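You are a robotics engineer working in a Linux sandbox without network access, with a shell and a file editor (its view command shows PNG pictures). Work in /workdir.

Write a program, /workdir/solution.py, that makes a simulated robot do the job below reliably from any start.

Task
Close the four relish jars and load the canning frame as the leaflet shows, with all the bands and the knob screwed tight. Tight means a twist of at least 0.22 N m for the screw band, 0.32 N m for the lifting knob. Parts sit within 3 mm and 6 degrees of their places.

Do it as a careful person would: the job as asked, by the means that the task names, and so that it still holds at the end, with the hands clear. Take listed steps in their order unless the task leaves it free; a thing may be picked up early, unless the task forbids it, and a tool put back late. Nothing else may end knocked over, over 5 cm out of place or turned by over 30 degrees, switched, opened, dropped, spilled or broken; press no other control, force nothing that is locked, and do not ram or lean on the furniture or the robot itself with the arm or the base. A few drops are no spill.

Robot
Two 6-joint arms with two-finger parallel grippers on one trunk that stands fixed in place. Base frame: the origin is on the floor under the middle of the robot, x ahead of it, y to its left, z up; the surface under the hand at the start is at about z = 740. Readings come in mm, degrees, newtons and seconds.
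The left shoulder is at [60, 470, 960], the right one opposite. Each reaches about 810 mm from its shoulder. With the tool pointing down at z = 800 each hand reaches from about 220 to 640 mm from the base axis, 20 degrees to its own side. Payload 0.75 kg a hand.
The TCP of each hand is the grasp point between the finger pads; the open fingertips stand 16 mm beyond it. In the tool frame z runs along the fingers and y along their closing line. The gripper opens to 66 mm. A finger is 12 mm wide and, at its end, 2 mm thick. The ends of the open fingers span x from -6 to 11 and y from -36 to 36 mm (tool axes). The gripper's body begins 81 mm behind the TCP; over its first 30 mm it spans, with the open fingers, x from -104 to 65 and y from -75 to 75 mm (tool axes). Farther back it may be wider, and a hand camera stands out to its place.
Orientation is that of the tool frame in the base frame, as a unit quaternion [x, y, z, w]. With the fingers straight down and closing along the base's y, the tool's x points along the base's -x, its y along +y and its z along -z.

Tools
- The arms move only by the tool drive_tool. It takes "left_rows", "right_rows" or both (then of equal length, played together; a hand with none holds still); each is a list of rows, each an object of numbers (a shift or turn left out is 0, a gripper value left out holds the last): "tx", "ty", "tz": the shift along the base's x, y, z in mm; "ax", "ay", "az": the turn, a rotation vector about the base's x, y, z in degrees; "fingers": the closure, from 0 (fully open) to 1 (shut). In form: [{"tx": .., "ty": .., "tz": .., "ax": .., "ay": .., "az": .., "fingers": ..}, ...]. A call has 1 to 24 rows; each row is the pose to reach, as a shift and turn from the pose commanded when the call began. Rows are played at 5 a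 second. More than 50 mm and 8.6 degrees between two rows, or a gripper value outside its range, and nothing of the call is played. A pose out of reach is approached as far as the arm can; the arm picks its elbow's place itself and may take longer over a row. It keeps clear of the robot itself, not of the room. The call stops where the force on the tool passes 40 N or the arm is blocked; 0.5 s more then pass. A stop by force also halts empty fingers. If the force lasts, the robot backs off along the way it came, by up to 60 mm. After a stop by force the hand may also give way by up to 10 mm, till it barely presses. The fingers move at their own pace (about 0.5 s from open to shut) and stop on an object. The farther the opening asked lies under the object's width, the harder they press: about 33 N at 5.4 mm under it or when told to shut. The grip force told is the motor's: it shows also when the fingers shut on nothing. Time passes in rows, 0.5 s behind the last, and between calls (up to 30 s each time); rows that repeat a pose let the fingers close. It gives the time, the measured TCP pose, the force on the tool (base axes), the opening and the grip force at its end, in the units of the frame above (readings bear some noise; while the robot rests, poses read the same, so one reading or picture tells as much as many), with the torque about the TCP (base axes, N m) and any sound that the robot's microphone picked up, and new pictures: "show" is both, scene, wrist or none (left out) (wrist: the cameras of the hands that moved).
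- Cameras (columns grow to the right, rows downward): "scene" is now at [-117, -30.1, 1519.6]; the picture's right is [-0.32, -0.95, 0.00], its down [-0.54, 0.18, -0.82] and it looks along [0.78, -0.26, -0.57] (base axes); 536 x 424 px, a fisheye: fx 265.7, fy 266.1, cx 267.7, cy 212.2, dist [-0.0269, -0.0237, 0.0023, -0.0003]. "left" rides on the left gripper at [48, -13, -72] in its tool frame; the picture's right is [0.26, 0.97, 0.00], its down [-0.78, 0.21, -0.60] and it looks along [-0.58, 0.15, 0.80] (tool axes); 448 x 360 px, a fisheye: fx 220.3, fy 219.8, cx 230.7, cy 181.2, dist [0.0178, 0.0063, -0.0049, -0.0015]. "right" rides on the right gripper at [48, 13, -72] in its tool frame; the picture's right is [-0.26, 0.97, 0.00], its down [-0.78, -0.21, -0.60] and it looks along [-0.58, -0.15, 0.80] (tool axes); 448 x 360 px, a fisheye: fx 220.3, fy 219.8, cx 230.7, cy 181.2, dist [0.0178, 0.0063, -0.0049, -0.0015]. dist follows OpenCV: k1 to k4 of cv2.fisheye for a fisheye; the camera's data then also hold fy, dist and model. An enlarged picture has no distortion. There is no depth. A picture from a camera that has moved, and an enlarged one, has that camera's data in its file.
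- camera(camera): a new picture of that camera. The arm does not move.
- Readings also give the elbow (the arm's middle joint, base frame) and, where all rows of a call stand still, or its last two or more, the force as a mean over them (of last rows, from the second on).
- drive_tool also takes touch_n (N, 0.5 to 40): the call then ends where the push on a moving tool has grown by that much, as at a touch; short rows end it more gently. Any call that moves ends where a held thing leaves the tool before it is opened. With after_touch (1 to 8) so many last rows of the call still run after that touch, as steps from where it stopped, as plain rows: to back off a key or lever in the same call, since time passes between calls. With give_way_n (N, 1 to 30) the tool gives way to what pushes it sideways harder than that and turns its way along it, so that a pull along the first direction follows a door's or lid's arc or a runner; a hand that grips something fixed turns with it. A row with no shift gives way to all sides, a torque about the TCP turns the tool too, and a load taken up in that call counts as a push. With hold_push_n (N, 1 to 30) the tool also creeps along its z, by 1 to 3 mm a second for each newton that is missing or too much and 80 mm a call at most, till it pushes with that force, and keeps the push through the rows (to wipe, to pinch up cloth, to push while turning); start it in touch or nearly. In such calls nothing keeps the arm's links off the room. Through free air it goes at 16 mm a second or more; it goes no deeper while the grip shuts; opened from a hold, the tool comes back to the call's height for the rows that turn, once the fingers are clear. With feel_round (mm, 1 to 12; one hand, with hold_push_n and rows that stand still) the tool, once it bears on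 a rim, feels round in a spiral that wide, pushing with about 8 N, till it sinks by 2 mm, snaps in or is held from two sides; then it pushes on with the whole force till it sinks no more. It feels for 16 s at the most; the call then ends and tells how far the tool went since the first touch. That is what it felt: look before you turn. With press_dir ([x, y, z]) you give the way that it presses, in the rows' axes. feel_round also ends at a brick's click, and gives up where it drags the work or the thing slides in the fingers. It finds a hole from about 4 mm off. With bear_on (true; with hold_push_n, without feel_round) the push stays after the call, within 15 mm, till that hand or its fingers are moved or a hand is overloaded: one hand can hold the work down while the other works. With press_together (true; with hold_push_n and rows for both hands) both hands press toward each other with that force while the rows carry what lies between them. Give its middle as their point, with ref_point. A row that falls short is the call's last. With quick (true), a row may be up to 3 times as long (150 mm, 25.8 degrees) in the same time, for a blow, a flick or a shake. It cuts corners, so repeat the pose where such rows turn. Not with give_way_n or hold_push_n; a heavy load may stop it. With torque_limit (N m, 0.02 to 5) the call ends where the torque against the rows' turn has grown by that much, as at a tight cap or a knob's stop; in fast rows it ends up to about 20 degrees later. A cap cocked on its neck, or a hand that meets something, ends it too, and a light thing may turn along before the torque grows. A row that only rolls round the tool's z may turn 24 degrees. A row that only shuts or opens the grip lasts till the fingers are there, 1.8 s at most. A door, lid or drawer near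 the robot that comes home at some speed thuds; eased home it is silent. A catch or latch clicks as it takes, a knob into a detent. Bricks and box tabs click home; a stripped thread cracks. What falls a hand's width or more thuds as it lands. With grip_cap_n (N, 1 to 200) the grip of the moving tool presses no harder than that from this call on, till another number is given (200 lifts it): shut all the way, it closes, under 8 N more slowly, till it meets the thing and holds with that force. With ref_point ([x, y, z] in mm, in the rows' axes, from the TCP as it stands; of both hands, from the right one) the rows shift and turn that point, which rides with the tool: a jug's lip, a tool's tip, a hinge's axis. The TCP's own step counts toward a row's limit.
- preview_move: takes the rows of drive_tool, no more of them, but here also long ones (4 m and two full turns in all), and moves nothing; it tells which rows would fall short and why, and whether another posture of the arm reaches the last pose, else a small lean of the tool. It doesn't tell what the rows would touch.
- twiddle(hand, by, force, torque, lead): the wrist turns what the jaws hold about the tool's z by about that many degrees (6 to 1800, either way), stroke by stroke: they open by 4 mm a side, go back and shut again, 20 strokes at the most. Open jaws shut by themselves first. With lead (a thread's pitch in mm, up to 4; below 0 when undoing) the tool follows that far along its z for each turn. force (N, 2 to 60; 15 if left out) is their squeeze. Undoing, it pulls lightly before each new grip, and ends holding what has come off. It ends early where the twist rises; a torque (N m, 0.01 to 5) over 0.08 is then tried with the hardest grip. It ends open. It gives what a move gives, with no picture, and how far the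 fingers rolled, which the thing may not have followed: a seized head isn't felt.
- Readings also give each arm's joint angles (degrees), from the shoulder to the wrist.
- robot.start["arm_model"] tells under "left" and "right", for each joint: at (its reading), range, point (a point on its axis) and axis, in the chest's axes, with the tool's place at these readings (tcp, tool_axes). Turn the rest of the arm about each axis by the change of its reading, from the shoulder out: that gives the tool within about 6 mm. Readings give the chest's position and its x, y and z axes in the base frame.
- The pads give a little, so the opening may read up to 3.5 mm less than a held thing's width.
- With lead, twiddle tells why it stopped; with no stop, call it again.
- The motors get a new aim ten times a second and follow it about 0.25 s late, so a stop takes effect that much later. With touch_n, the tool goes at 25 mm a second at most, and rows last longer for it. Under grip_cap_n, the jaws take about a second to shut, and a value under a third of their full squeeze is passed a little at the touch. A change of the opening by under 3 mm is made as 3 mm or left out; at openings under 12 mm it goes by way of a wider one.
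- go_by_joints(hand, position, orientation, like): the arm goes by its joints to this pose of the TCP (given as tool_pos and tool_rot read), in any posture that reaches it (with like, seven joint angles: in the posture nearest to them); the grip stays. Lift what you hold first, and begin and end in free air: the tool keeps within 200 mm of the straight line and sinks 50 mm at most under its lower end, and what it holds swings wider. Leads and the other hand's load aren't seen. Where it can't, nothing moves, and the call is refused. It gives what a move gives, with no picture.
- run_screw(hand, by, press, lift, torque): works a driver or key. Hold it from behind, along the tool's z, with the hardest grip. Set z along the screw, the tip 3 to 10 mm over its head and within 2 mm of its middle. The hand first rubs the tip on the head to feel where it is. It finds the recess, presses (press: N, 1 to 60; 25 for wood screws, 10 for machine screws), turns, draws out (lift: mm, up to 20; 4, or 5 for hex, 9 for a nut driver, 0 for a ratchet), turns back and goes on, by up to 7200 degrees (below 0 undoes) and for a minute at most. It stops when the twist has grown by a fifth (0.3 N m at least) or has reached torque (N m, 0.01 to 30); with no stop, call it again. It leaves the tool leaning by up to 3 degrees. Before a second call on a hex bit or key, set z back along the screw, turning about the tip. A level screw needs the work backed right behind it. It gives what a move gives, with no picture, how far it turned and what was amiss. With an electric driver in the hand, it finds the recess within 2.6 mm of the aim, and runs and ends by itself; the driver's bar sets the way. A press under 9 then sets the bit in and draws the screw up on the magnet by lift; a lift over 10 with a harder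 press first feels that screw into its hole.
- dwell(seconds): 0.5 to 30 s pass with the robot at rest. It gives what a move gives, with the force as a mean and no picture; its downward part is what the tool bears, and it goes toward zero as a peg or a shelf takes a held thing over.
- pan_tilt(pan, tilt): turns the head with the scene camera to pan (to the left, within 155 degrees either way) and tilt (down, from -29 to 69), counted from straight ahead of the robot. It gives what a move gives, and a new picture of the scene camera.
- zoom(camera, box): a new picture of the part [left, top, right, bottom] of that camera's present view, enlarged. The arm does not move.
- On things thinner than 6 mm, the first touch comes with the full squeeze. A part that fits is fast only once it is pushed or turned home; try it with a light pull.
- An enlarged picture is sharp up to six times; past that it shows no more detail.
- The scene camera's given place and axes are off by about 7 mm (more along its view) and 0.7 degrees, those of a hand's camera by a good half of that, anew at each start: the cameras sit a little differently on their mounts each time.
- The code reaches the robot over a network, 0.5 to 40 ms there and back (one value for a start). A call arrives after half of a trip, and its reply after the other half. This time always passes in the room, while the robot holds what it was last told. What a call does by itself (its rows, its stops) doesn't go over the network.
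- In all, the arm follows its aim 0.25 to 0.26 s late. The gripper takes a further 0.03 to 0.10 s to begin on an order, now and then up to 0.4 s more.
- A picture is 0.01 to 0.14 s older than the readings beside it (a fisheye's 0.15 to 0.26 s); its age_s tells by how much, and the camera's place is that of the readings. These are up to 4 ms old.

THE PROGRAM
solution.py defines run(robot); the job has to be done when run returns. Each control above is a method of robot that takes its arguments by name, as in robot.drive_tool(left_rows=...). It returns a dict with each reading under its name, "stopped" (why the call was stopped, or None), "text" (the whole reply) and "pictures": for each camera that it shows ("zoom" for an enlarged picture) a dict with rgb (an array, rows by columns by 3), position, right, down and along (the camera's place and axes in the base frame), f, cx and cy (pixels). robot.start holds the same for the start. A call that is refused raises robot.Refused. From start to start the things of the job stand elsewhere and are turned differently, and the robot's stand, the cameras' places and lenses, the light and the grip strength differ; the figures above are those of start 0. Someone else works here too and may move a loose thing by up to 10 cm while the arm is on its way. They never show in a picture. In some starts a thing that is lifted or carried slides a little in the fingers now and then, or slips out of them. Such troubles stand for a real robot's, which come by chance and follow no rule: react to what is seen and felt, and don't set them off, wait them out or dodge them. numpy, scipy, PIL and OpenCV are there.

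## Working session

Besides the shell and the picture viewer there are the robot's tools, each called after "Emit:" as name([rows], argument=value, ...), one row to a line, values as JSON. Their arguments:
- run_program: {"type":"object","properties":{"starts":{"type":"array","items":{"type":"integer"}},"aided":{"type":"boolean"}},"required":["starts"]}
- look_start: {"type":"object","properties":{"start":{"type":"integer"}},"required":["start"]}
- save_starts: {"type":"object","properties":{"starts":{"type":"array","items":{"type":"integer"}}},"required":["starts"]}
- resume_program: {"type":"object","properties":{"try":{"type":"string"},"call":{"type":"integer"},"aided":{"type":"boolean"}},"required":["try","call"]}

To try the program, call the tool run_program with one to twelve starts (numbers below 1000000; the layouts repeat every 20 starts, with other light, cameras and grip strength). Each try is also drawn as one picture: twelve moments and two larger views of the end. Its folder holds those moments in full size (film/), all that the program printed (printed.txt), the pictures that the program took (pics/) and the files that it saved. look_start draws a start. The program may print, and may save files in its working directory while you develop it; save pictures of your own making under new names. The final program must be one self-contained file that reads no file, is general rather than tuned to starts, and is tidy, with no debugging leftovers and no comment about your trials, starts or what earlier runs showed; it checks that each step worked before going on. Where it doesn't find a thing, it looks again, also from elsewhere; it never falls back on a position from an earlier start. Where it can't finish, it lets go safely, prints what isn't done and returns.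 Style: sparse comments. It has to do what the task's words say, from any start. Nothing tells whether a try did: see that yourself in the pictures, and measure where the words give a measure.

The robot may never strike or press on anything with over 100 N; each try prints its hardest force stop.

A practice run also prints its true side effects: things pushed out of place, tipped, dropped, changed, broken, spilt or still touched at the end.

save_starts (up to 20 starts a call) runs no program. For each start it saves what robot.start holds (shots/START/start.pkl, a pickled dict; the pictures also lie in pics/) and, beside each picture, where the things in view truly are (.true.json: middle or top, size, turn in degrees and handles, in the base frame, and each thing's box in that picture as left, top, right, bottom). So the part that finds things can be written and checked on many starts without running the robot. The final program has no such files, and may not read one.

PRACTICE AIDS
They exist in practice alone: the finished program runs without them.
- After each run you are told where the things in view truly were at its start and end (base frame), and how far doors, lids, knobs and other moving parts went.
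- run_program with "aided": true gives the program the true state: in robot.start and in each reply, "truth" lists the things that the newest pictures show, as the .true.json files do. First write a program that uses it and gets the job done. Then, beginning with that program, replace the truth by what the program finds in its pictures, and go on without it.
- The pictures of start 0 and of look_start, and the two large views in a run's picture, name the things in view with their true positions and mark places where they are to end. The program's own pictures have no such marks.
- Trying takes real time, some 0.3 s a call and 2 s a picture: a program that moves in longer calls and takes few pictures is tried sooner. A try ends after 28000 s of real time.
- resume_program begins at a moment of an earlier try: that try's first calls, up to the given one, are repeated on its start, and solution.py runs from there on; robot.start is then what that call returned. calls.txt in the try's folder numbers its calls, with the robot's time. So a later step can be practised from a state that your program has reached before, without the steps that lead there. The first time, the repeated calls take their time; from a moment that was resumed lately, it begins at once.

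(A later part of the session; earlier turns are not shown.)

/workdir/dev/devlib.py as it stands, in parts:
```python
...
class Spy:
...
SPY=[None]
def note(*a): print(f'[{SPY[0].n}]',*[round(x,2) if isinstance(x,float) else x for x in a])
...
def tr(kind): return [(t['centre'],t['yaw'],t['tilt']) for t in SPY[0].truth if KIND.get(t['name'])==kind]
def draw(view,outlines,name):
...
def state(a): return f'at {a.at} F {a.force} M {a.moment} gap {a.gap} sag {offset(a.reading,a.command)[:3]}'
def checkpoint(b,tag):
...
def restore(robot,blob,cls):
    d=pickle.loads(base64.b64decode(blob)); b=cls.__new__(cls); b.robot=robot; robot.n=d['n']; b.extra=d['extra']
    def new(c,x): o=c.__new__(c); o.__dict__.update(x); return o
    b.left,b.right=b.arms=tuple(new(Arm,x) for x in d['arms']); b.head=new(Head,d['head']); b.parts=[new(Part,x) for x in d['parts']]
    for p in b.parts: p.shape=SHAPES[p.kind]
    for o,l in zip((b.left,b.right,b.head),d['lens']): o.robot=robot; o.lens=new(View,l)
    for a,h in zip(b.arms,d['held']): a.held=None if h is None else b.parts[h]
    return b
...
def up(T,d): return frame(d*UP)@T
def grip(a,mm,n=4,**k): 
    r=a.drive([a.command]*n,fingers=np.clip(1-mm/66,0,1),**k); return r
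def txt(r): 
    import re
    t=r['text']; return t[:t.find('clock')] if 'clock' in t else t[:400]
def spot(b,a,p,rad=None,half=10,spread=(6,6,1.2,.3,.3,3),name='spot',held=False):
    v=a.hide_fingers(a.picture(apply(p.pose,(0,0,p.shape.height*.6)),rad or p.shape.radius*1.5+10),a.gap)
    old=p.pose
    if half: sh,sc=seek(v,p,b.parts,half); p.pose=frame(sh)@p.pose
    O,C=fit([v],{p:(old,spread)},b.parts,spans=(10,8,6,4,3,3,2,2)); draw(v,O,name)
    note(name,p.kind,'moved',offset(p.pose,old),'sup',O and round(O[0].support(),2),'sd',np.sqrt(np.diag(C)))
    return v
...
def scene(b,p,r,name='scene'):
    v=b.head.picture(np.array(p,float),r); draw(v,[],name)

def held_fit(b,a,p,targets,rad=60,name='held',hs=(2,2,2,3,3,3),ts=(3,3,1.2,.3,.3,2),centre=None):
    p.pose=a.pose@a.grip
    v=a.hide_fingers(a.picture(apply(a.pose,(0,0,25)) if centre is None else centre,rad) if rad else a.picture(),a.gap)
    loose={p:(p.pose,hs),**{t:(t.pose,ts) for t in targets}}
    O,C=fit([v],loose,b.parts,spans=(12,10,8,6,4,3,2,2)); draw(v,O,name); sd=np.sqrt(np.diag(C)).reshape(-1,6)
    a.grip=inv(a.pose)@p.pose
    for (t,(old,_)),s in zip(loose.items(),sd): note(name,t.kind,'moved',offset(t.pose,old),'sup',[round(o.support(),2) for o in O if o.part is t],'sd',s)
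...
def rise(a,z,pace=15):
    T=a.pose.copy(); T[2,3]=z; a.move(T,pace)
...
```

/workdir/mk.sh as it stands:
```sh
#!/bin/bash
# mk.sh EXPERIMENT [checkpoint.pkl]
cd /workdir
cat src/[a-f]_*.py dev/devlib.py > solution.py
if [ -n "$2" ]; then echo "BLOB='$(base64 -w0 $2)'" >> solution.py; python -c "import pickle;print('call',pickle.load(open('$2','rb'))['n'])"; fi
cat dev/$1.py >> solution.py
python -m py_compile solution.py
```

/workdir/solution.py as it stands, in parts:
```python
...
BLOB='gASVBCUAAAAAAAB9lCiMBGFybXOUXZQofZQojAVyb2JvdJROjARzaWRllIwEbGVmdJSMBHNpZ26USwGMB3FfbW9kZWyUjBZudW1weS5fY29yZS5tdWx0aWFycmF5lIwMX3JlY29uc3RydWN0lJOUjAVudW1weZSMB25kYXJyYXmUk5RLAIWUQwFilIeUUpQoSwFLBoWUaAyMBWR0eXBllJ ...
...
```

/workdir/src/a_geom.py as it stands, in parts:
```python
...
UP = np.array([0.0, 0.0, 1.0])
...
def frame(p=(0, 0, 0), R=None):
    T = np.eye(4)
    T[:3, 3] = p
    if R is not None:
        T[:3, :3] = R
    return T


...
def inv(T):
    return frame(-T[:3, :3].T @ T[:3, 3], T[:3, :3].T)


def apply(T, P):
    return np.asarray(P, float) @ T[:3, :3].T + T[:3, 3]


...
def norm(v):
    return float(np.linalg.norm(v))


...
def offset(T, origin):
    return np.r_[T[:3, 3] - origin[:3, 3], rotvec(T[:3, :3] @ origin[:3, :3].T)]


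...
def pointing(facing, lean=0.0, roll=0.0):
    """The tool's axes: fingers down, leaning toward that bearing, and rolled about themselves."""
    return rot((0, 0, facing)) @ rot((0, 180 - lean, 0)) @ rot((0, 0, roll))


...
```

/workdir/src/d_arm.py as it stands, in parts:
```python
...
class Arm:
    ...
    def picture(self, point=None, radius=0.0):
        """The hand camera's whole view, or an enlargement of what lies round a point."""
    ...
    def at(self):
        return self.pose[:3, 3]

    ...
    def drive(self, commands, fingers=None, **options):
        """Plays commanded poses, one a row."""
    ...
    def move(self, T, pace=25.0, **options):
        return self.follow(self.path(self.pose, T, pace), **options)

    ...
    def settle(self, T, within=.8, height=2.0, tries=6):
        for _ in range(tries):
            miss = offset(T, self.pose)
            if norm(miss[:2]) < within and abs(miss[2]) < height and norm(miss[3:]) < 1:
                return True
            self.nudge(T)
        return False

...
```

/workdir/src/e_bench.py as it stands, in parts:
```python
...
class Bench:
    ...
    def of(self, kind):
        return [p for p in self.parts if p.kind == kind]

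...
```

```bash
cd /workdir; cat src/d_arm.py src/e_bench.py
```

```text
# ---------------------------------------------------------------- the arms

class Trouble(Exception):
    """A step did not come out as it should."""


class Arm:
    """One arm: its true kinematics, and moves that allow for sag and friction in the joints."""
    JOINTS = [0, 1, 3, 4, 5, 6]
    FRICTION = np.array([.14, 1.15, .35, .15, .2, .2])
    FINGERTIPS = frame((0, 0, 16))
    FINGER = np.array([(-2.8, -.7, 16.8), (9.3, -.7, 16.8), (9.3, 1.2, 16.8), (-2.8, 1.2, 16.8),
                       (-28, 2, -55), (29, 2, -45), (26, 24, -45), (-28, 26, -55)])

    def __init__(self, robot, side):
        self.robot, self.side = robot, side
        self.sign = 1 if side == "left" else -1
        model, chest = robot.start["arm_model"][side], np.array(robot.start["chest position"])
        self.q_model = np.array(model["at"])[self.JOINTS]
        self.points = np.array(model["point"])[self.JOINTS] + chest
        self.axes = unit(np.array(model["axis"])[self.JOINTS])
        self.tool = frame(model["tcp"] + chest, Rotation.from_matrix(np.array(model["tool_axes"]).T).as_matrix())
        self.roll_sense = np.sign(self.axes[5] @ self.tool[:3, 2])
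        self.shoulder = chest + (60, 470 * self.sign, 0)
        self.errors = np.zeros(15)
        self.read(robot.start)
        self.command, self.sense = self.reading, np.zeros(6)
        self.lens = View(robot.start["pictures"][side])
        self.mount = inv(self.reading) @ self.lens.pose
        self.grey, self.held, self.grip, self.opening = None, None, None, 66.0
        self.expected, self.spread = np.zeros(15), np.r_[[2.5] * 6, 3, 3, 2, 4, 4, 4, .45, .45, .45]

    def chain(self, q):
        """The tool's pose at these joint angles, and its change per degree of each."""
        T, axes, points = np.eye(4), [], []
        for turn, axis, point in zip(rot(self.axes * (q - self.q_model)[:, None]), self.axes, self.points):
            axes.append(T[:3, :3] @ axis), points.append(apply(T, point))
            T = T @ frame(point - turn @ point, turn)
        T = T @ self.tool
        return T, np.c_[np.radians(np.cross(axes, T[:3, 3] - points)), axes].T

    def solve(self, T, q):
        for _ in range(40):
            now, slope = self.chain(q)
            miss = offset(T, now)
            if np.abs(miss).max() < 2e-3:
                return q
            step = np.linalg.solve(slope.T @ slope + 1e-4 * np.eye(6), slope.T @ miss)
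            q = q + step * min(1, 12 / np.abs(step).max())
        raise Trouble("a pose is out of reach")

    def read(self, reply):
        value = lambda name: reply[f"{self.side}_{name}"]
        self.reading = frame(value("tool_pos"), Rotation.from_quat(value("tool_rot")).as_matrix())
        self.q = self.solve(self.reading, np.array(value("joint angles"))[self.JOINTS])
        self.gap = value("finger_gap")
        self.force, self.moment = np.array(value("wrist_force")), np.array(value("moment"))
        self.pose = self.true_pose(self.q, self.errors)

    def true_pose(self, q, errors):
        return frame(errors[6:9]) @ self.chain(q + errors[:6])[0]

    def camera(self, q, mount, errors):
        slip = nudged(self.FINGERTIPS, errors[9:]) @ inv(self.FINGERTIPS)
        return self.true_pose(q, errors) @ slip @ mount

    def picture(self, point=None, radius=0.0):
        """The hand camera's whole view, or an enlargement of what lies round a point."""
        if point is None:
            picture = self.robot.camera(camera=self.side)["pictures"][self.side]
        else:
            self.lens.pose = self.camera(self.q, self.mount, self.errors)
            picture = self.robot.zoom(camera=self.side, box=self.lens.box(point, radius))["pictures"]["zoom"]
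        view = View(picture, self.grey)
        view.owner, view.q, view.mount = self, self.q, inv(self.reading) @ view.pose
        view.pose = self.camera(view.q, view.mount, self.errors)
        return view

    def hide_fingers(self, view, gap):
        hand = self.true_pose(view.q, self.errors)
        for side in (1, -1):
            view.hide(apply(hand, (self.FINGER + (0, gap / 2, 0)) * (1, side, 1)))
        return view

    def find_fingers(self, views):
        """Learns how the camera sits on the hand from where the open fingers show."""
        for view in views:
            view.rgb = view.rgb.mean(2, keepdims=True).repeat(3, 2) / np.float32(np.percentile(view.rgb, 75))
            view.pose = inv(self.FINGERTIPS) @ view.mount
        fingers = Part("fingers", np.eye(4), finger_shape(66))
        for half, step, width in ((15, 1.5, 5), (3, .75, 2.5)):
            shifts = np.vstack([square_grid(half, step) + z * UP for z in np.arange(-half, half + .1, step)])
            scores = sum(Outline(view, fingers).scores(shifts, width) for view in views)
            fingers.pose = frame(fingers.at + shifts[scores.argmax()])
        outlines, _ = fit(views, {fingers: (np.eye(4), (5, 5, 5, .05, .05, .05))}, spans=(5, 4, 3, 3, 2, 2))
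        note("fingers", -fingers.at, [round(o.support(), 2) for o in outlines])
        if outlines and max(o.support() for o in outlines) > .45:
            self.errors[9:12] = self.expected[9:12] = -fingers.at
            self.spread[9:12] = .4, .4, .5

    def joints_for(self, T, near):
        return self.solve(frame(-self.errors[6:9]) @ T, near + self.errors[:6]) - self.errors[:6]

    @property
    def at(self):
        return self.pose[:3, 3]

    @property
    def q_command(self):
        return self.solve(self.command, self.q)

    def sag(self, T):
        return np.array([0, .0028 * norm((T[:3, 3] - self.shoulder)[:2]), .4, 0, 0, 0])

    def call(self, name, **arguments):
        reply = getattr(self.robot, name)(**arguments)
        self.read(reply)
        return reply

    def jump(self, T):
        """Goes by the joints through free air; this also tells the commanded pose exactly."""
        self.call("go_by_joints", hand=self.side, position=T[:3, 3].tolist(),
                  orientation=Rotation.from_matrix(T[:3, :3]).as_quat().tolist())
        self.command, self.sense = T, np.zeros(6)

    def drive(self, commands, fingers=None, **options):
        """Plays commanded poses, one a row."""
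        poses = []
        for T in commands:
            last = poses[-1] if poses else self.command
            poses += line(last, T, 48, 8.4)
        for first in range(0, len(poses), 24):
            rows = [dict(zip(("tx", "ty", "tz", "ax", "ay", "az"), offset(T, self.command).tolist()))
                    for T in poses[first:first + 24]]
            if fingers is not None:
                rows[0]["fingers"] = float(fingers)
            reply = self.call("drive_tool", **{f"{self.side}_rows": rows}, **options)
            if reply["stopped"] or "out of reach" in reply["text"]:
                self.command, self.sense = self.reading, np.zeros(6)
                raise Trouble(reply["stopped"] or "a pose is out of reach")
            self.command = poses[first:first + 24][-1]
        return reply

    def follow(self, path, rest=1, **options):
        """Leads the true tool along these poses, each joint being pulled just past its friction."""
        q, commands = self.q, []
        for T in path:
            q, before = self.joints_for(T, q), q
            self.sense = np.where(np.abs(q - before) > .02, np.sign(q - before), self.sense)
            commands.append(self.chain(q - self.sag(T) + self.FRICTION * self.sense)[0])
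        return self.drive(commands + commands[-1:] * rest, **options)

    def posture(self, T):
        """The elbow-up joint angles for a true pose."""
        turn = bearing(apply(T, (0, 0, -200)) - self.shoulder) - bearing(apply(self.tool, (0, 0, -200)) - self.shoulder)
        q = np.array([self.q_model[0] + self.axes[0, 2] * turn, 35, 65, 0, 60, 0])
        q[5] = self.roll_sense * yaw_of(inv(self.chain(q)[0]) @ T)
        q = self.joints_for(T, q)
        q[5] = wrap(q[5])
        return q

    def path(self, start, end, pace):
        """A straight line on which the wrist rolls the way its joint allows."""
        rolls = [self.roll_sense * self.posture(T)[5] for T in (start, end)]
        a, b = (T @ frame(R=rot((0, 0, -roll))) for T, roll in zip((start, end), rolls))
        way = offset(b, a)
        n = int(max(1, np.ceil(norm(way[:3]) / pace), np.ceil(np.hypot(norm(way[3:]), rolls[1] - rolls[0]) / 7.5)))
        return [nudged(a, way * t) @ frame(R=rot((0, 0, rolls[0] + t * (rolls[1] - rolls[0]))))
                for t in np.arange(1, n + 1) / n]

    def move(self, T, pace=25.0, **options):
        return self.follow(self.path(self.pose, T, pace), **options)

    def reaches(self, T):
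        return norm(apply(T, (0, 0, -200)) - self.shoulder) < 584

    def nudge(self, T):
        """One correction toward a pose that is nearly reached."""
        miss = self.joints_for(T, self.q) - self.q
        moving = np.abs(miss) > (.04, .08, .06, .1, .1, .3)
        turning = moving & (np.sign(miss) != self.sense)
        self.sense = np.where(moving, np.sign(miss), self.sense)
        self.drive([self.chain(self.q_command + miss * moving + 1.7 * self.FRICTION * self.sense * turning)[0]] * 3)

    def settle(self, T, within=.8, height=2.0, tries=6):
        for _ in range(tries):
            miss = offset(T, self.pose)
            if norm(miss[:2]) < within and abs(miss[2]) < height and norm(miss[3:]) < 1:
                return True
            self.nudge(T)
        return False

    def set_fingers(self, opening, **options):
        self.drive([self.command] * 4, fingers=np.clip(1 - opening / 66, 0, 1), **options)


# ---------------------------------------------------------------- the cameras' picture of the table

FLAT = (.05, .05, .05)


class Head:
    """The scene camera."""

    def __init__(self, robot):
        self.robot, self.grey, self.lens = robot, None, None
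        self.errors, self.expected, self.spread = np.zeros(6), np.zeros(6), np.array([7, 7, 7, .7, .7, .7])

    def face_table(self):
        self.lens = View(self.robot.pan_tilt(pan=0, tilt=50)["pictures"]["scene"])

    def camera(self, q, mount, errors):
        return nudged(mount, errors)

    def picture(self, point, radius):
        self.reply = self.robot.zoom(camera="scene", box=self.lens.box(point, radius))
        view = View(self.reply["pictures"]["zoom"], self.grey)
        view.owner, view.q, view.mount = self, None, view.pose
        view.pose = self.camera(None, view.mount, self.errors)
        return view


def table_grey(view):
    spots = square_grid(400, 10) * (.3, 1, 0) + (540, 0, TABLE)
    uv = view.pixels(spots)[None]
    colours = view.sample(uv)[0][view.shows(uv)[0]]
    tint = np.ptp(colours, axis=1) / colours.max(1)
    return np.median(colours[tint <= np.median(tint)], 0)


def tune(views, covariance):
    """Sets the errors of the cameras' owners so that they explain where the views were taken from."""
    owners = list({v.owner: None for v in views})
    cuts = np.cumsum([len(o.errors) for o in owners])[:-1]
    wobble = np.concatenate([(.5, .5, .5, .15, .15, .15) if v.q is not None else (.1, .1, .1, .03, .03, .03)
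                             for v in views])
    whiten = np.linalg.inv(np.linalg.cholesky(covariance + np.diag(wobble ** 2)))
    expected, spread = (np.concatenate(x) for x in zip(*[(o.expected, o.spread) for o in owners]))

    def misses(x):
        errors = dict(zip(owners, np.split(x, cuts)))
        off = np.concatenate([offset(v.pose, v.owner.camera(v.q, v.mount, errors[v.owner])) for v in views])
        return np.r_[whiten @ off, (x - expected) / spread]

    best = least_squares(misses, np.concatenate([o.errors for o in owners]), loss="soft_l1", f_scale=2,
                         diff_step=None, max_nfev=12)
    for owner, errors in zip(owners, np.split(best.x, cuts)):
        owner.errors = errors


def align(view, parts, pivot, turns, half):
    """Lays a view whose pose is only roughly known on the parts; gives the share of edges that agree."""
    start = view.pose
    near = [p for p in parts if view.faces(p) and norm(p.at - view.eye) < 430]
    outlines = [o for o in (Outline(view, p, parts) for p in near) if len(o) > 8]
    if len(outlines) < 2:
        return 0.0
    shifts, best = square_grid(half, 2.5), (-1, start)
    for turn in turns:
        view.pose = nudged(frame(pivot), np.array([0, 0, 0, 0, 0, turn])) @ frame(-pivot) @ start
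        scores = sum(o.scores(shifts, 2.5) * len(o) ** .5 for o in outlines)
        if scores.max() > best[0]:
            best = scores.max(), frame(-shifts[scores.argmax()]) @ view.pose
    view.pose = best[1]
    copies = [Part(p.kind, p.pose) for p in near]
    loose = {p: (p.pose, (1.2, 1.2, .3 + 1.5 * (p.kind == "ring"), .1, .1, 1)) for p in copies}
    outlines, _ = fit([view], {**loose, view: (start, (12, 12, 8, 5, 5, 5))}, spans=(9, 8, 6, 4, 3, 3, 2, 2))
    return float(np.mean([o.support() for o in outlines])) if outlines else 0.0


class Bench:
    CALIBRATION = [(480, 28, 0), (420, 42, -70), (570, 16, -30), (560, 38, 40), (400, 14, 90), (500, 30, 150)]

    def __init__(self, robot):
        self.robot = robot
        self.left, self.right = self.arms = Arm(robot, "left"), Arm(robot, "right")
        self.head, self.parts = Head(robot), []

    def of(self, kind):
        return [p for p in self.parts if p.kind == kind]

    def park(self, arm):
        arm.jump(frame((200, 700 * arm.sign, 1050), pointing(58 * arm.sign)))

    def look_round(self, arm):
        pictures, fingers, matched = [], [], []
        ready = frame((420, 380 * arm.sign, 1020), pointing(-14 * arm.sign))
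        arm.jump(ready)
        for k, (reach, turn, roll) in enumerate(self.CALIBRATION):
            facing = -turn * arm.sign
            place = arm.shoulder * (1, 1, 0) + reach * heading(facing) + (950 if reach < 540 else 925) * UP
            arm.move(frame(place, pointing(facing, max(0, reach - 540) / 3, roll * arm.sign)), 40, fingers=0)
            pictures.append(arm.picture())
            if k % 2:
                fingers.append(arm.picture(apply(arm.pose, (3, 0, 12)), 46))
        arm.move(ready, 40)
        self.park(arm)
        arm.find_fingers(fingers)
        for view in pictures:
            view.pose = arm.camera(view.q, view.mount, arm.errors)
            arm.hide_fingers(view, 66)
        arm.grey = np.median([table_grey(view) for view in pictures], 0)
        for view in pictures:
            view.rgb /= np.float32(arm.grey)
            view.pose = arm.camera(view.q, view.mount, arm.errors)
            search = ((-1.5, 0, 1.5), 15) if matched else (np.arange(-8, 9, 2), 40)
            share = align(view, self.parts, arm.true_pose(view.q, arm.errors)[:3, 3], *search)
            note("align", arm.side, round(share, 2), offset(view.pose, arm.camera(view.q, view.mount, arm.errors)))
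            if share > .6:
                matched.append(view)
                tune(matched, np.diag(np.tile(np.square((2, 2, 1.5, .5, .5, .5)), len(matched))))
        if len(matched) < 3:
            raise Trouble(f"the {arm.side} hand's camera could not be matched with the table")
        return matched

    def calibrate(self, tiles):
        """Learns from the parts on the table where the hands and cameras truly are."""
        views = list(tiles)
        for arm in self.arms:
            views += self.look_round(arm)
        loose = {v: (v.pose, (40, 40, 40, 10, 10, 10)) for v in views}
        loose.update({p: (p.pose, (30, 30, 3, 8, 8, .1) if p.kind == "ring" else (30, 30, *FLAT, 20))
                      for p in self.parts})
        _, covariance = fit(views, loose, spans=(4, 3, 3, 2))
        n = 6 * len(views)
        tune(views, covariance[:n, :n])
        for view in views:
            loose[view] = view.owner.camera(view.q, view.mount, view.owner.errors), (.5, .5, .5, .15, .15, .15)
        fit(views, loose, spans=(3, 2))
        for view in views:
            note("res", offset(view.pose, loose[view][0]))
```

```bash
cd /workdir; cat dev/devlib.py; cat dev/e11.py; cat dbg.py
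```

```text
import pickle, os, time, base64
np.set_printoptions(precision=2,suppress=True,linewidth=200)
KIND={'canning frame base':'base','jar spacer plate':'plate','corn relish jar':'jar','sealing ring':'ring','jar lid':'lid','hold-down cross':'cross','screw band':'band','lifting knob':'knob'}
class Spy:
    def __init__(s,r): s.r=r; s.n=0; s.start=r.start; s.Refused=r.Refused; s.last=r.start; s.truth=r.start.get('truth')
    def __getattr__(s,name):
        f=getattr(s.r,name)
        def g(**k):
            rep=f(**k); s.n+=1; s.last=rep
            if rep.get('truth'): s.truth=rep['truth']
            return rep
        return g
SPY=[None]
def note(*a): print(f'[{SPY[0].n}]',*[round(x,2) if isinstance(x,float) else x for x in a])
def truth_parts(T):
    out=[]
    for t in T:
        if t['name'] not in KIND: continue
        k=KIND[t['name']]; c=t['centre']; z=c[2]-t['size'][2]/2
        if abs(z-740)<1: z=740
        p=Part(k,standing(c[0],c[1],z,t['yaw']+(45 if k=='cross' else 0))); p.tilt=t['tilt']; out.append(p)
    return out
def tr(kind): return [(t['centre'],t['yaw'],t['tilt']) for t in SPY[0].truth if KIND.get(t['name'])==kind]
def draw(view,outlines,name):
    im=np.clip(view.rgb*110,0,255).astype(np.uint8)[...,::-1].copy()
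    im[view.clear==0]=im[view.clear==0]//4*3+np.uint8([30,0,30])
    for o in outlines:
        if not len(o) or o.view is not view: continue
        P,uv,n,g=o.project(); _,_,off,cl=o.measure(4)
        for p,f,c in zip(uv,off,cl):
            cv2.circle(im,(int(p[0]*16),int(p[1]*16)),14,(0,255,0) if abs(f)<1.5 and c>.3 else (255,0,255),-1,cv2.LINE_AA,4)
    cv2.putText(im,f'{SPY[0].n} {name}',(4,14),0,.5,(0,255,255),1)
    os.makedirs('dbg',exist_ok=True); cv2.imwrite(f'dbg/{SPY[0].n:04d}_{name}.jpg',im,[cv2.IMWRITE_JPEG_QUALITY,92])
def state(a): return f'at {a.at} F {a.force} M {a.moment} gap {a.gap} sag {offset(a.reading,a.command)[:3]}'
def checkpoint(b,tag):
    robot=b.robot
    for o in (b,b.left,b.right,b.head): o.robot=None
    for p in b.parts: p.shape=None
    def plain(o): return {k:v for k,v in o.__dict__.items() if k not in('lens','held','reply')}
    d=dict(arms=[plain(a) for a in b.arms],held=[b.parts.index(a.held) if a.held else None for a in b.arms],head=plain(b.head),
           parts=[dict(p.__dict__) for p in b.parts],n=robot.n,lens=[{**o.lens.__dict__,'rgb':None,'clear':None} for o in (b.left,b.right,b.head)],extra=getattr(b,'extra',{}))
    pickle.dump(d,open(f'ck_{tag}.pkl','wb'))
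    for o in (b,b.left,b.right,b.head): o.robot=robot
    for p in b.parts: p.shape=SHAPES[p.kind]
    note('checkpoint',tag)
def restore(robot,blob,cls):
    d=pickle.loads(base64.b64decode(blob)); b=cls.__new__(cls); b.robot=robot; robot.n=d['n']; b.extra=d['extra']
    def new(c,x): o=c.__new__(c); o.__dict__.update(x); return o
    b.left,b.right=b.arms=tuple(new(Arm,x) for x in d['arms']); b.head=new(Head,d['head']); b.parts=[new(Part,x) for x in d['parts']]
    for p in b.parts: p.shape=SHAPES[p.kind]
    for o,l in zip((b.left,b.right,b.head),d['lens']): o.robot=robot; o.lens=new(View,l)
    for a,h in zip(b.arms,d['held']): a.held=None if h is None else b.parts[h]
    return b
def aided_setup(robot):
    b=Bench(robot)
    for a in b.arms: b.park(a)
    b.head.face_table(); b.head.grey=table_grey(b.head.lens); tiles=[]
    for y in (420,140,-140,-420):
        tiles.append(b.head.picture(np.array([520,y,750.]),230))
        for p in truth_parts(robot.truth):
            if all(norm(p.at-q.at)>2 for q in b.parts): b.parts.append(p)
    for v in tiles:
        sh=square_grid(25,2.); O=[Outline(v,p,b.parts) for p in b.parts if v.faces(p)]
        v.pose=frame(-sh[sum(o.scores(sh,2.) for o in O if len(o)>8).argmax()])@v.pose
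        fit([v],{v:(v.mount,(7,7,7,.7,.7,.7)),**{p:(p.pose,(.4,.4,.2,.1,.1,.5)) for p in b.parts}})
    t0=[p.at.copy() for p in b.parts]
    b.calibrate(tiles)
    for a in b.arms: note(a.side,a.errors)
    for p,t in zip(b.parts,t0): note(p.kind,t,p.at-t)
    return b
def reachpose(a,p,roll=0,lean=None,lim=575):
    p=np.array(p,float); f=bearing(p-a.shoulder)
    if lean is None:
        lean=next(l for l in range(70) if norm(p-200*pointing(f,l)[:,2]-a.shoulder)<lim)
    return frame(p,pointing(f,lean,roll))
def back(T,d): return T@frame((0,0,-d))
def up(T,d): return frame(d*UP)@T
def grip(a,mm,n=4,**k): 
    r=a.drive([a.command]*n,fingers=np.clip(1-mm/66,0,1),**k); return r
def txt(r): 
    import re
    t=r['text']; return t[:t.find('clock')] if 'clock' in t else t[:400]
def spot(b,a,p,rad=None,half=10,spread=(6,6,1.2,.3,.3,3),name='spot',held=False):
    v=a.hide_fingers(a.picture(apply(p.pose,(0,0,p.shape.height*.6)),rad or p.shape.radius*1.5+10),a.gap)
    old=p.pose
    if half: sh,sc=seek(v,p,b.parts,half); p.pose=frame(sh)@p.pose
    O,C=fit([v],{p:(old,spread)},b.parts,spans=(10,8,6,4,3,3,2,2)); draw(v,O,name)
    note(name,p.kind,'moved',offset(p.pose,old),'sup',O and round(O[0].support(),2),'sd',np.sqrt(np.diag(C)))
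    return v
def snap(a,name='snap'):
    v=a.picture(); draw(v,[],name)
def scene(b,p,r,name='scene'):
    v=b.head.picture(np.array(p,float),r); draw(v,[],name)

def held_fit(b,a,p,targets,rad=60,name='held',hs=(2,2,2,3,3,3),ts=(3,3,1.2,.3,.3,2),centre=None):
    p.pose=a.pose@a.grip
    v=a.hide_fingers(a.picture(apply(a.pose,(0,0,25)) if centre is None else centre,rad) if rad else a.picture(),a.gap)
    loose={p:(p.pose,hs),**{t:(t.pose,ts) for t in targets}}
    O,C=fit([v],loose,b.parts,spans=(12,10,8,6,4,3,2,2)); draw(v,O,name); sd=np.sqrt(np.diag(C)).reshape(-1,6)
    a.grip=inv(a.pose)@p.pose
    for (t,(old,_)),s in zip(loose.items(),sd): note(name,t.kind,'moved',offset(t.pose,old),'sup',[round(o.support(),2) for o in O if o.part is t],'sd',s)
def pick(b,a,p,tip,opening,facing,lean,x=1.5,close=0,hover=60,**k):
    def G(): 
        R=pointing(facing,lean); return frame(apply(p.pose,(0,0,tip+5))-R@(x,0,11),R)
    a.move(up(G(),hover),30,fingers=1-opening/66); spot(b,a,p)
    a.move(up(G(),22),10); spot(b,a,p,half=0,spread=(2,2,1.2,.3,.3,2)); a.settle(up(G(),22),1.2,5)
    a.move(G(),5); a.settle(G(),1.2,1); note('at grasp',offset(a.pose,G()),state(a))
    a.grip=inv(a.pose)@p.pose; a.held=p
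    a.set_fingers(close,**k); note('closed',state(a)); a.grip[1,3]=0
    return G()
def rise(a,z,pace=15):
    T=a.pose.copy(); T[2,3]=z; a.move(T,pace)
def hole(base,k): return apply(base.pose,rot((0,0,90*k))@(PITCH,PITCH,6))
def frame_fit(b,a):
    base=b.of('base')[0]; p=b.of('plate')[0]; old=p.pose
    v=a.hide_fingers(a.picture(),a.gap); sh,sc=seek(v,p,b.parts,12)
    for q in b.parts:
        if norm((q.at-base.at)[:2])<70 and q is not a.held: q.pose=frame(sh)@q.pose
    loose={q:(q.pose,(4,4,1.2,.3,.3,4)) for q in (p,base)}
    O,C=fit([v],loose,b.parts,spans=(10,8,6,4,3,3,2,2)); draw(v,O,'frame')
    note('frame',offset(p.pose,old),offset(base.pose,p.pose),[round(o.support(),2) for o in O])
    base.pose=standing(*p.at[:2],p.at[2]-6,yaw_of(p.pose))
def drag(b,a,to,lean):
    base=b.of('base')[0]; f=bearing((base.at+to)/2-a.shoulder); R=pointing(f,lean)
    G=lambda: frame(base.at+75*UP-R@(1.5,0,11),R)
    a.move(up(G(),70),20,fingers=.4); frame_fit(b,a); a.move(G(),10); a.settle(G(),1.5,4); T=G(); a.set_fingers(0)
    E=frame(np.r_[(to-base.at)[:2],0]); a.move(E@T,4); note('drag',offset(a.pose,E@T),state(a)); a.settle(E@T,4,6,3); note('drag',offset(a.pose,E@T),state(a))
    D=frame(np.r_[(a.at-T[:3,3])[:2],0])
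    for q in b.parts:
        if norm((q.at-base.at)[:2])<70 and q is not base: q.pose=D@q.pose
    base.pose=D@base.pose
    a.drive([a.chain(a.q-a.sag(a.pose))[0]]*2); a.sense*=0
    a.set_fingers(40); a.move(up(a.pose,70),15); frame_fit(b,a)
def insert(b,a,goal,z_ok,over=5,Rs=(1.5,3,4.5)):
    def rel(): return offset(a.pose,goal(0))
    a.move(goal(z_ok-over),3); note('ins',rel(),a.force)
    for R in Rs:
        for k in range(4):
            if rel()[2]<z_ok: return True
            a.follow([frame(R*heading(t))@goal(z_ok-over) for t in np.arange(0,90,30)+90*k],rest=0); note(R,rel(),a.force)
    return rel()[2]<z_ok
def run(robot):
    robot=SPY[0]=Spy(robot); b=restore(robot,BLOB,Bench); a=b.left
    base=b.of('base')[0]; plate=b.of('plate')[0]; plate.pose=up(plate.pose,2)
    to=np.array([548,180,740.]); f=bearing((base.at+to)/2-a.shoulder); R=pointing(f,32)
    G=lambda: frame(base.at+75*UP-R@(1.5,0,11),R)
    a.move(up(G(),70),20,fingers=.4); frame_fit(b,a); a.move(G(),10); a.settle(G(),1.5,4); T=G(); a.set_fingers(0)
    for k in range(0,9):
        E=frame(np.r_[(to-base.at)[:2],0]*k/8)
        try: a.move(E@T,8)
        except Trouble as e: note(e); break
        note(offset(a.pose,E@T),state(a),robot.last['left_finger_force']); draw(a.picture(apply(a.pose,(0,0,8)),35),[],'grip'); note(tr('base'))
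import sys,glob,cv2,numpy as np
run=sys.argv[1] if sys.argv[1]!='-' else sorted(glob.glob('/workdir/runs/*'))[-1]
if not run.startswith('/'): run=glob.glob(f'/workdir/runs/{run}*')[0]
fs=sorted(glob.glob(run+'/dbg/*.jpg')); sel=sys.argv[2] if len(sys.argv)>2 else 'True'
fs=[f for f in fs if eval(sel,dict(n=int(f.split('/')[-1][:4]),t=f.split('/')[-1][5:-4]))]
c=int(sys.argv[3]) if len(sys.argv)>3 else 4; S=int(sys.argv[4]) if len(sys.argv)>4 else 400
fs=fs[:24]; M=np.zeros((S*((len(fs)+c-1)//c),S*min(c,len(fs)),3),np.uint8)
for k,f in enumerate(fs):
    i=cv2.imread(f); s=S/max(i.shape[:2]); i=cv2.resize(i,None,fx=s,fy=s,interpolation=cv2.INTER_AREA if s<1 else cv2.INTER_CUBIC)[:S,:S]
    M[k//c*S:k//c*S+i.shape[0],k%c*S:k%c*S+i.shape[1]]=i
cv2.imwrite('/workdir/tmp/a.png',M)
```

```bash
cd /workdir; cat dev/e10.py; ls runs; cat last.sh; cat dev/load.py dev/util.py; ls runs/021_start2 runs/021_start2/film; tail -3 runs/021_start2/calls.txt
```

```text
def run(robot):
    robot=SPY[0]=Spy(robot); b=restore(robot,BLOB,Bench); a=b.left
    base=b.of('base')[0]; plate=b.of('plate')[0]; plate.pose=up(plate.pose,2)
    drag(b,a,np.array([548,180,740.]),32); scene(b,base.at+40*UP,160); note(tr('base'),tr('plate'),base.at)
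    checkpoint(b,'dragged')
    holes=sorted([hole(base,k) for k in range(4)],key=lambda h:-norm(h-a.shoulder))
    jars=sorted(b.of('jar'),key=lambda j:-norm(j.at-a.shoulder))
    for j,h,lean in list(zip(jars,holes,(35,15,0,0))):
        f0=bearing(j.at-a.shoulder); diag=bearing(h-base.at); f1=diag+180*round((bearing(h-a.shoulder)-diag)/180)
        if abs(wrap(f1-bearing(h-a.shoulder)))>50 and lean: f1=bearing(h-a.shoulder)
        rise(a,920); R=pointing(f0,lean); a.move(frame((*j.at[:2],900),R),30,fingers=0)
        T=pick(b,a,j,40,66,f0,lean); a.move(up(T,25),8); note(state(a),offset(a.pose,up(T,25))); held_fit(b,a,j,[],70)
        a.move(up(T,130),20); 
        yaw=yaw_of(j.pose)+f1-f0
        def goal(z):
            k=np.argmin([norm(hole(base,k)-h) for k in range(4)]); base.pose=standing(*plate.at[:2],plate.at[2]-6,yaw_of(plate.pose))
            return standing(*(hole(base,k)+z*UP),yaw)@inv(a.grip)
        a.move(goal(124),25); a.move(goal(42),10); held_fit(b,a,j,[plate],0); a.settle(goal(36),.8,3); held_fit(b,a,j,[plate],0)
        ok=insert(b,a,goal,25)
        if not ok: scene(b,base.at+40*UP,130); return
        a.move(goal(-3),5); note(offset(a.pose,goal(0)),state(a)); a.set_fingers(66); j.pose=goal(0)@a.grip; a.held=None
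        a.move(up(a.pose,50),10); spot(b,a,j,half=0); scene(b,base.at+40*UP,130); note(j.at,[t for t in tr('jar') if norm(t[0][:2]-j.at[:2])<20],tr('base'))
    checkpoint(b,'jars')
002_start1
003_start1
004_start1
005_start1
006_start1
007_start1
008_start11
008_start17
008_start2
008_start5
008_start7
008_start8
009_start2
010_start2
011_start2
012_start2
013_start2
014_start2
015_start2
016_start2
017_start2
018_start2
019_start2
020_start2
021_start2
#!/bin/bash
d=$(ls -d /workdir/runs/* | tail -1); echo $d; cat $d/printed.txt | cut -c1-${1:-220}
import glob
for f in ('src/a_geom.py','src/b_shapes.py','src/c_vision.py','src/d_arm.py','dev/util.py'): exec(open(f).read())
def tool(S,h): return frame(S[h+'_tool_pos'],Rotation.from_quat(S[h+'_tool_rot']).as_matrix())
import pickle,sys,os,time
np.set_printoptions(precision=2,suppress=True,linewidth=200)
def draw(view,outlines,sc=1,text=''):
    im=np.clip(view.rgb*110,0,255).astype(np.uint8)[...,::-1].copy()
    im[view.clear==0]=im[view.clear==0]//2+np.uint8([40,0,40])
    im=cv2.resize(im,None,fx=sc,fy=sc,interpolation=cv2.INTER_CUBIC)
    for o in outlines:
        if not len(o): continue
        P,uv,n,g=o.project(); _,_,off,cl=o.measure(4)
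        for p,f,c in zip(uv,off,cl):
            col=(0,255,0) if abs(f)<1.5 and c>.3 else (255,0,255)
            cv2.circle(im,(int(((p[0]+.5)*sc-.5)*16),int(((p[1]+.5)*sc-.5)*16)),14,col,-1,cv2.LINE_AA,4)
    cv2.putText(im,text,(4,14),0,.5,(0,255,255),1)
    return im
def sheet(ims,n=4,name='tmp/a.png',size=None):
    if size: ims=[cv2.resize(i,None,fx=size/max(i.shape[:2]),fy=size/max(i.shape[:2]),interpolation=cv2.INTER_AREA) for i in ims]
    h=max(i.shape[0] for i in ims); w=max(i.shape[1] for i in ims)
    M=np.zeros((h*((len(ims)+n-1)//n),w*min(n,len(ims)),3),np.uint8)
    for k,i in enumerate(ims): M[k//n*h:k//n*h+i.shape[0],k%n*w:k%n*w+i.shape[1]]=i
    cv2.imwrite(name,M)
KIND={'canning frame base':'base','jar spacer plate':'plate','corn relish jar':'jar','sealing ring':'ring','jar lid':'lid','hold-down cross':'cross','screw band':'band','lifting knob':'knob'}
def truth_parts(T):
    out=[]
    for t in T:
        k=KIND[t['name']]; c=t['centre']
        z=c[2]-t['size'][2]/2
        if abs(z-740)<1: z=740
        p=Part(k,standing(c[0],c[1],z,t['yaw']+(45 if k=='cross' else 0))); p.tilt=t['tilt']; out.append(p)
    return out
runs/021_start2:
calls.txt
ck_dragged.pkl
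ck_jars.pkl
dbg
film
film.png
pics
printed.txt
solution.py

runs/021_start2/film:
00_111s.png
01_122s.png
02_136s.png
03_144s.png
04_152s.png
05_172s.png
06_181s.png
07_203s.png
08_215s.png
09_227s.png
10_253s.png
11_264s.png
200 264.4 s drive_tool
201 264.4 s zoom
202 264.4 s zoom
```

View /workdir/start0/pics/000_scene.png

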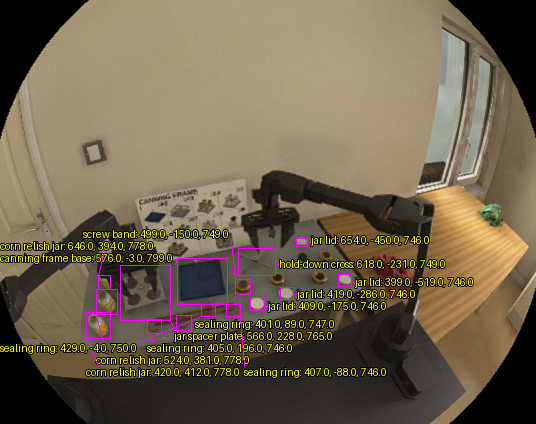

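```bash
cd /workdir; ls runs/021_start2/dbg | tail -8; python dbg.py 021 "n>=199" 2 600; ls tmp; ls runs/008_start2 runs/008_start2/pics | head -40
```

```text
0179_scene.jpg
0183_spot.jpg
0185_spot.jpg
0190_held.jpg
0194_held.jpg
0196_held.jpg
0201_spot.jpg
0202_scene.jpg
a.png
an.py
b.png
cal8.pkl
d1.pkl
d1.py
d2.py
d3.py
d4.py
runs/008_start2:
calls.txt
film
film.png
log.pkl
pics
printed.txt
solution.py

runs/008_start2/pics:
000_left.json
000_left.png
000_right.json
000_right.png
000_scene.json
000_scene.png
004_scene.json
004_scene.png
005_zoom.json
005_zoom.png
006_zoom.json
006_zoom.png
007_zoom.json
007_zoom.png
008_zoom.json
008_zoom.png
010_zoom.json
010_zoom.png
012_zoom.json
012_zoom.png
015_zoom.json
015_zoom.png
017_zoom.json
017_zoom.png
021_left.json
021_left.png
025_left.json
025_left.png
030_left.json
030_left.png
```

View /workdir/tmp/a.png

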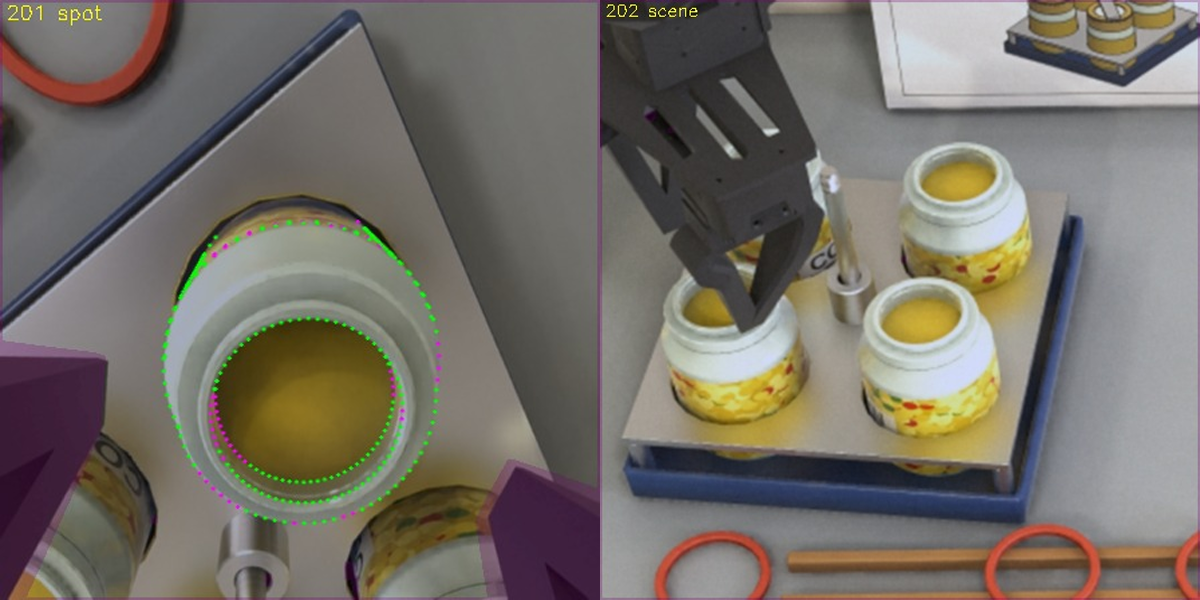

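```bash
cd /workdir; python - <<'E'
import pickle,numpy as np
np.set_printoptions(precision=1,suppress=True)
d=pickle.load(open('runs/021_start2/ck_jars.pkl','rb'))
for p in d['parts']: print(p['kind'],p['pose'][:3,3], round(np.hypot(p['pose'][0,3]-60,p['pose'][1,3]-470)), round(np.hypot(p['pose'][0,3]-60,p['pose'][1,3]+470)))
for a in d['arms']: print(a['errors'],a['pose'][:3,3])
E
cat > dev/e12.py <<'E'
def run(robot):
    robot=SPY[0]=Spy(robot); b=restore(robot,BLOB,Bench); a=b.left
    near=lambda k,x,y: min(b.of(k),key=lambda p:norm(p.at[:2]-(x,y)))
    j=near('jar',514,218); r=near('ring',430,224)
    rise(a,930); f=-70
    a.move(frame((*r.at[:2],900),pointing(f)),30,fingers=0)
    R=pointing(f+160)
    R=pointing(0); 
    G=lambda: frame(r.at+0.5*UP-R@(2.5,0,16),R)
    a.move(up(G(),110),30,fingers=1-58/66); a.move(up(G(),55),20); spot(b,a,r)
    a.move(up(G(),18),10); spot(b,a,r,half=0,spread=(2,2,1.2,.3,.3,2)); a.settle(up(G(),18),1.0,5)
    a.move(G(),4); note('at grasp',offset(a.pose,G()),state(a)); a.settle(G(),1.2,.7); note('at grasp',offset(a.pose,G()),state(a))
    draw(a.picture(apply(a.pose,(0,0,12)),45),[],'pre')
    checkpoint(b,'ring0')
    a.grip=inv(a.pose)@r.pose; a.held=r
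    rep=a.drive([a.command]*8,fingers=1,grip_cap_n=2); note(state(a),rep['left_finger_force'],txt(rep)); a.grip[1,3]=0
    draw(a.picture(apply(a.pose,(0,0,12)),45),[],'shut')
    a.move(up(a.pose,30),8); note(state(a),robot.last['left_finger_force'])
    held_fit(b,a,r,[],45,centre=apply(a.pose,(0,0,12))); note(tr('ring')); scene(b,a.at,70)
    rep=a.drive([a.command]*6,fingers=1,grip_cap_n=5); note(state(a),rep['left_finger_force'])
    held_fit(b,a,r,[],45,centre=apply(a.pose,(0,0,12)))
    rep=a.drive([a.command]*6,fingers=1,grip_cap_n=12); note(state(a),rep['left_finger_force'])
    held_fit(b,a,r,[],45,centre=apply(a.pose,(0,0,12)))
E
./mk.sh e12 runs/021_start2/ck_jars.pkl
```

```text
base [550.6 174.6 740.1] 573 810
plate [550.6 174.6 746.1] 573 810
jar [588.  131.  746.9] 627 800
ring [429.  225.5 739.9] 443 787
lid [ 401. -497.  740.] 1025 342
jar [503.7 138.7 745.8] 554 753
ring [423.7  88.1 747.9] 527 666
lid [ 522.4 -509.   739.9] 1083 464
jar [595.  215.3 745.6] 593 869
ring [423.5   9.5 747.6] 587 602
lid [ 435.6 -379.7  740.1] 929 386
jar [514.9 219.6 746.5] 519 826
ring [420.9 -65.7 747.9] 646 542
lid [ 486.8 -256.1  739.9] 842 477
cross [ 629.3 -232.3  740. ] 904 617
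band [ 399.8 -171.9  740. ] 726 452
[-0.4  0.1 -0.7  1.5  0.3 -1.4 -1.6  2.6  0.7 -8.9 -0.2  4.9 -0.2 -0.
  0.1] [516.  216.8 850.7]
[-1.9  0.2 -0.8  4.6  3.   2.5  1.3 -2.5  0.4  0.8  0.  -5.2 -0.4 -0.1
  0.1] [ 203.4 -702.6 1043.6]
call 202
```

Emit:
resume_program(try="021_start2", call=202, aided=true)

```text
start 2: the program crashed; ended at 279 s after 11 calls; force stops 1, the hardest at 40 N; side effects: none; picture: runs/022_start2/film.png
truly, at the start (base frame, mm): canning frame base middle [556.0, -20.0, 799.0], turned -95.0 degrees; jar spacer plate middle [578.0, 177.0, 765.0], turned -83.0 degrees; corn relish jar middle [726.0, 340.0, 778.0], turned 140.0 degrees; sealing ring middle [430.0, 224.0, 742.0], turned -100.0 degrees; jar lid middle [406.0, -493.0, 746.0], turned -99.0 degrees; corn relish jar middle [494.0, 443.0, 778.0], turned 149.0 degrees; sealing ring middle [425.0, 87.0, 750.0], turned -90.0 degrees; jar lid middle [526.0, -505.0, 746.0], turned 17.0 degrees; corn relish jar middle [603.0, 322.0, 778.0], turned -8.0 degrees; sealing ring middle [425.0, 9.0, 750.0], turned -90.0 degrees; jar lid middle [439.0, -377.0, 746.0], turned 67.0 degrees; corn relish jar middle [417.0, 334.0, 778.0], turned -170.0 degrees; sealing ring middle [423.0, -65.0, 750.0], turned -84.0 degrees; jar lid middle [490.0, -254.0, 746.0], turned 4.0 degrees; hold-down cross middle [630.0, -230.0, 749.0], turned -90.0 degrees; screw band middle [403.0, -171.0, 749.0], turned -19.0 degrees
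truly, at the end (base frame, mm): canning frame base middle [550.0, 172.0, 799.0], turned -96.0 degrees; jar spacer plate middle [549.0, 173.0, 771.0], turned -96.0 degrees; corn relish jar middle [586.0, 127.0, 784.0], turned 96.0 degrees; sealing ring middle [430.0, 224.0, 742.0], turned -100.0 degrees; jar lid middle [406.0, -493.0, 746.0], turned -99.0 degrees; corn relish jar middle [504.0, 135.0, 784.0], turned -168.0 degrees; jar lid middle [526.0, -505.0, 746.0], turned 17.0 degrees; corn relish jar middle [596.0, 211.0, 784.0], turned -17.0 degrees; jar lid middle [439.0, -377.0, 746.0], turned 67.0 degrees; corn relish jar middle [514.0, 218.0, 784.0], turned 156.0 degrees; jar lid middle [490.0, -254.0, 746.0], turned 4.0 degrees; hold-down cross middle [630.0, -230.0, 749.0], turned -90.0 degrees; screw band middle [403.0, -171.0, 749.0], turned -19.0 degrees; screw band middle [583.0, -341.0, 749.0], turned -93.0 degrees; screw band middle [682.0, -349.0, 749.0], turned -107.0 degrees; screw band middle [681.0, -440.0, 749.0], turned -159.0 degrees
[207] spot ring moved [ 1.88  0.76 -0.81  0.04 -0.1  -0.09] sup 0.99 sd [0.05 0.03 0.19 0.26 0.26 3.  ]
[209] spot ring moved [ 0.27 -0.16  0.54  0.05 -0.07 -0.03] sup 1.0 sd [0.05 0.04 0.15 0.25 0.25 2.  ]
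[211] at grasp [ 1.99 -1.09  8.89 -0.36 -0.39 -0.54] at [435.65 224.96 765.02] F [-10.2   8.2  18.2] M [-0.43  0.3  -0.22] gap 56.6 sag [-2.87  3.08  5.17]
Traceback (most recent call last):
  File "solution.py", line 987, in run
    a.move(G(),4); note('at grasp',offset(a.pose,G()),state(a)); a.settle(G(),1.2,.7); note('at grasp',offset(a.pose,G()),state(a))
                                                                 ~~~~~~~~^^^^^^^^^^^^
  File "solution.py", line 690, in settle
    self.nudge(T)
    ~~~~~~~~~~^^^
  File "solution.py", line 683, in nudge
    self.drive([self.chain(self.q_command + miss * moving + 1.7 * self.FRICTION * self.sense * turning)[0]] * 3)
    ~~~~~~~~~~^^^^^^^^^^^^^^^^^^^^^^^^^^^^^^^^^^^^^^^^^^^^^^^^^^^^^^^^^^^^^^^^^^^^^^^^^^^^^^^^^^^^^^^^^^^^^^^^^^
  File "solution.py", line 640, in drive
    raise Trouble(reply["stopped"] or "a pose is out of reach")
<run_path>.Trouble: stopped in row 3 (left hand): the force on the tool passed its limit at 40 N (the readings are from after the stop); the commanded pose is now the measured one
```

```bash
cd /workdir; python dbg.py - "True" 2 600; ls runs/022_start2/film
```

```text
00_111s.png
01_122s.png
02_136s.png
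03_144s.png
04_162s.png
05_172s.png
06_192s.png
07_203s.png
08_227s.png
09_240s.png
10_266s.png
11_279s.png
```

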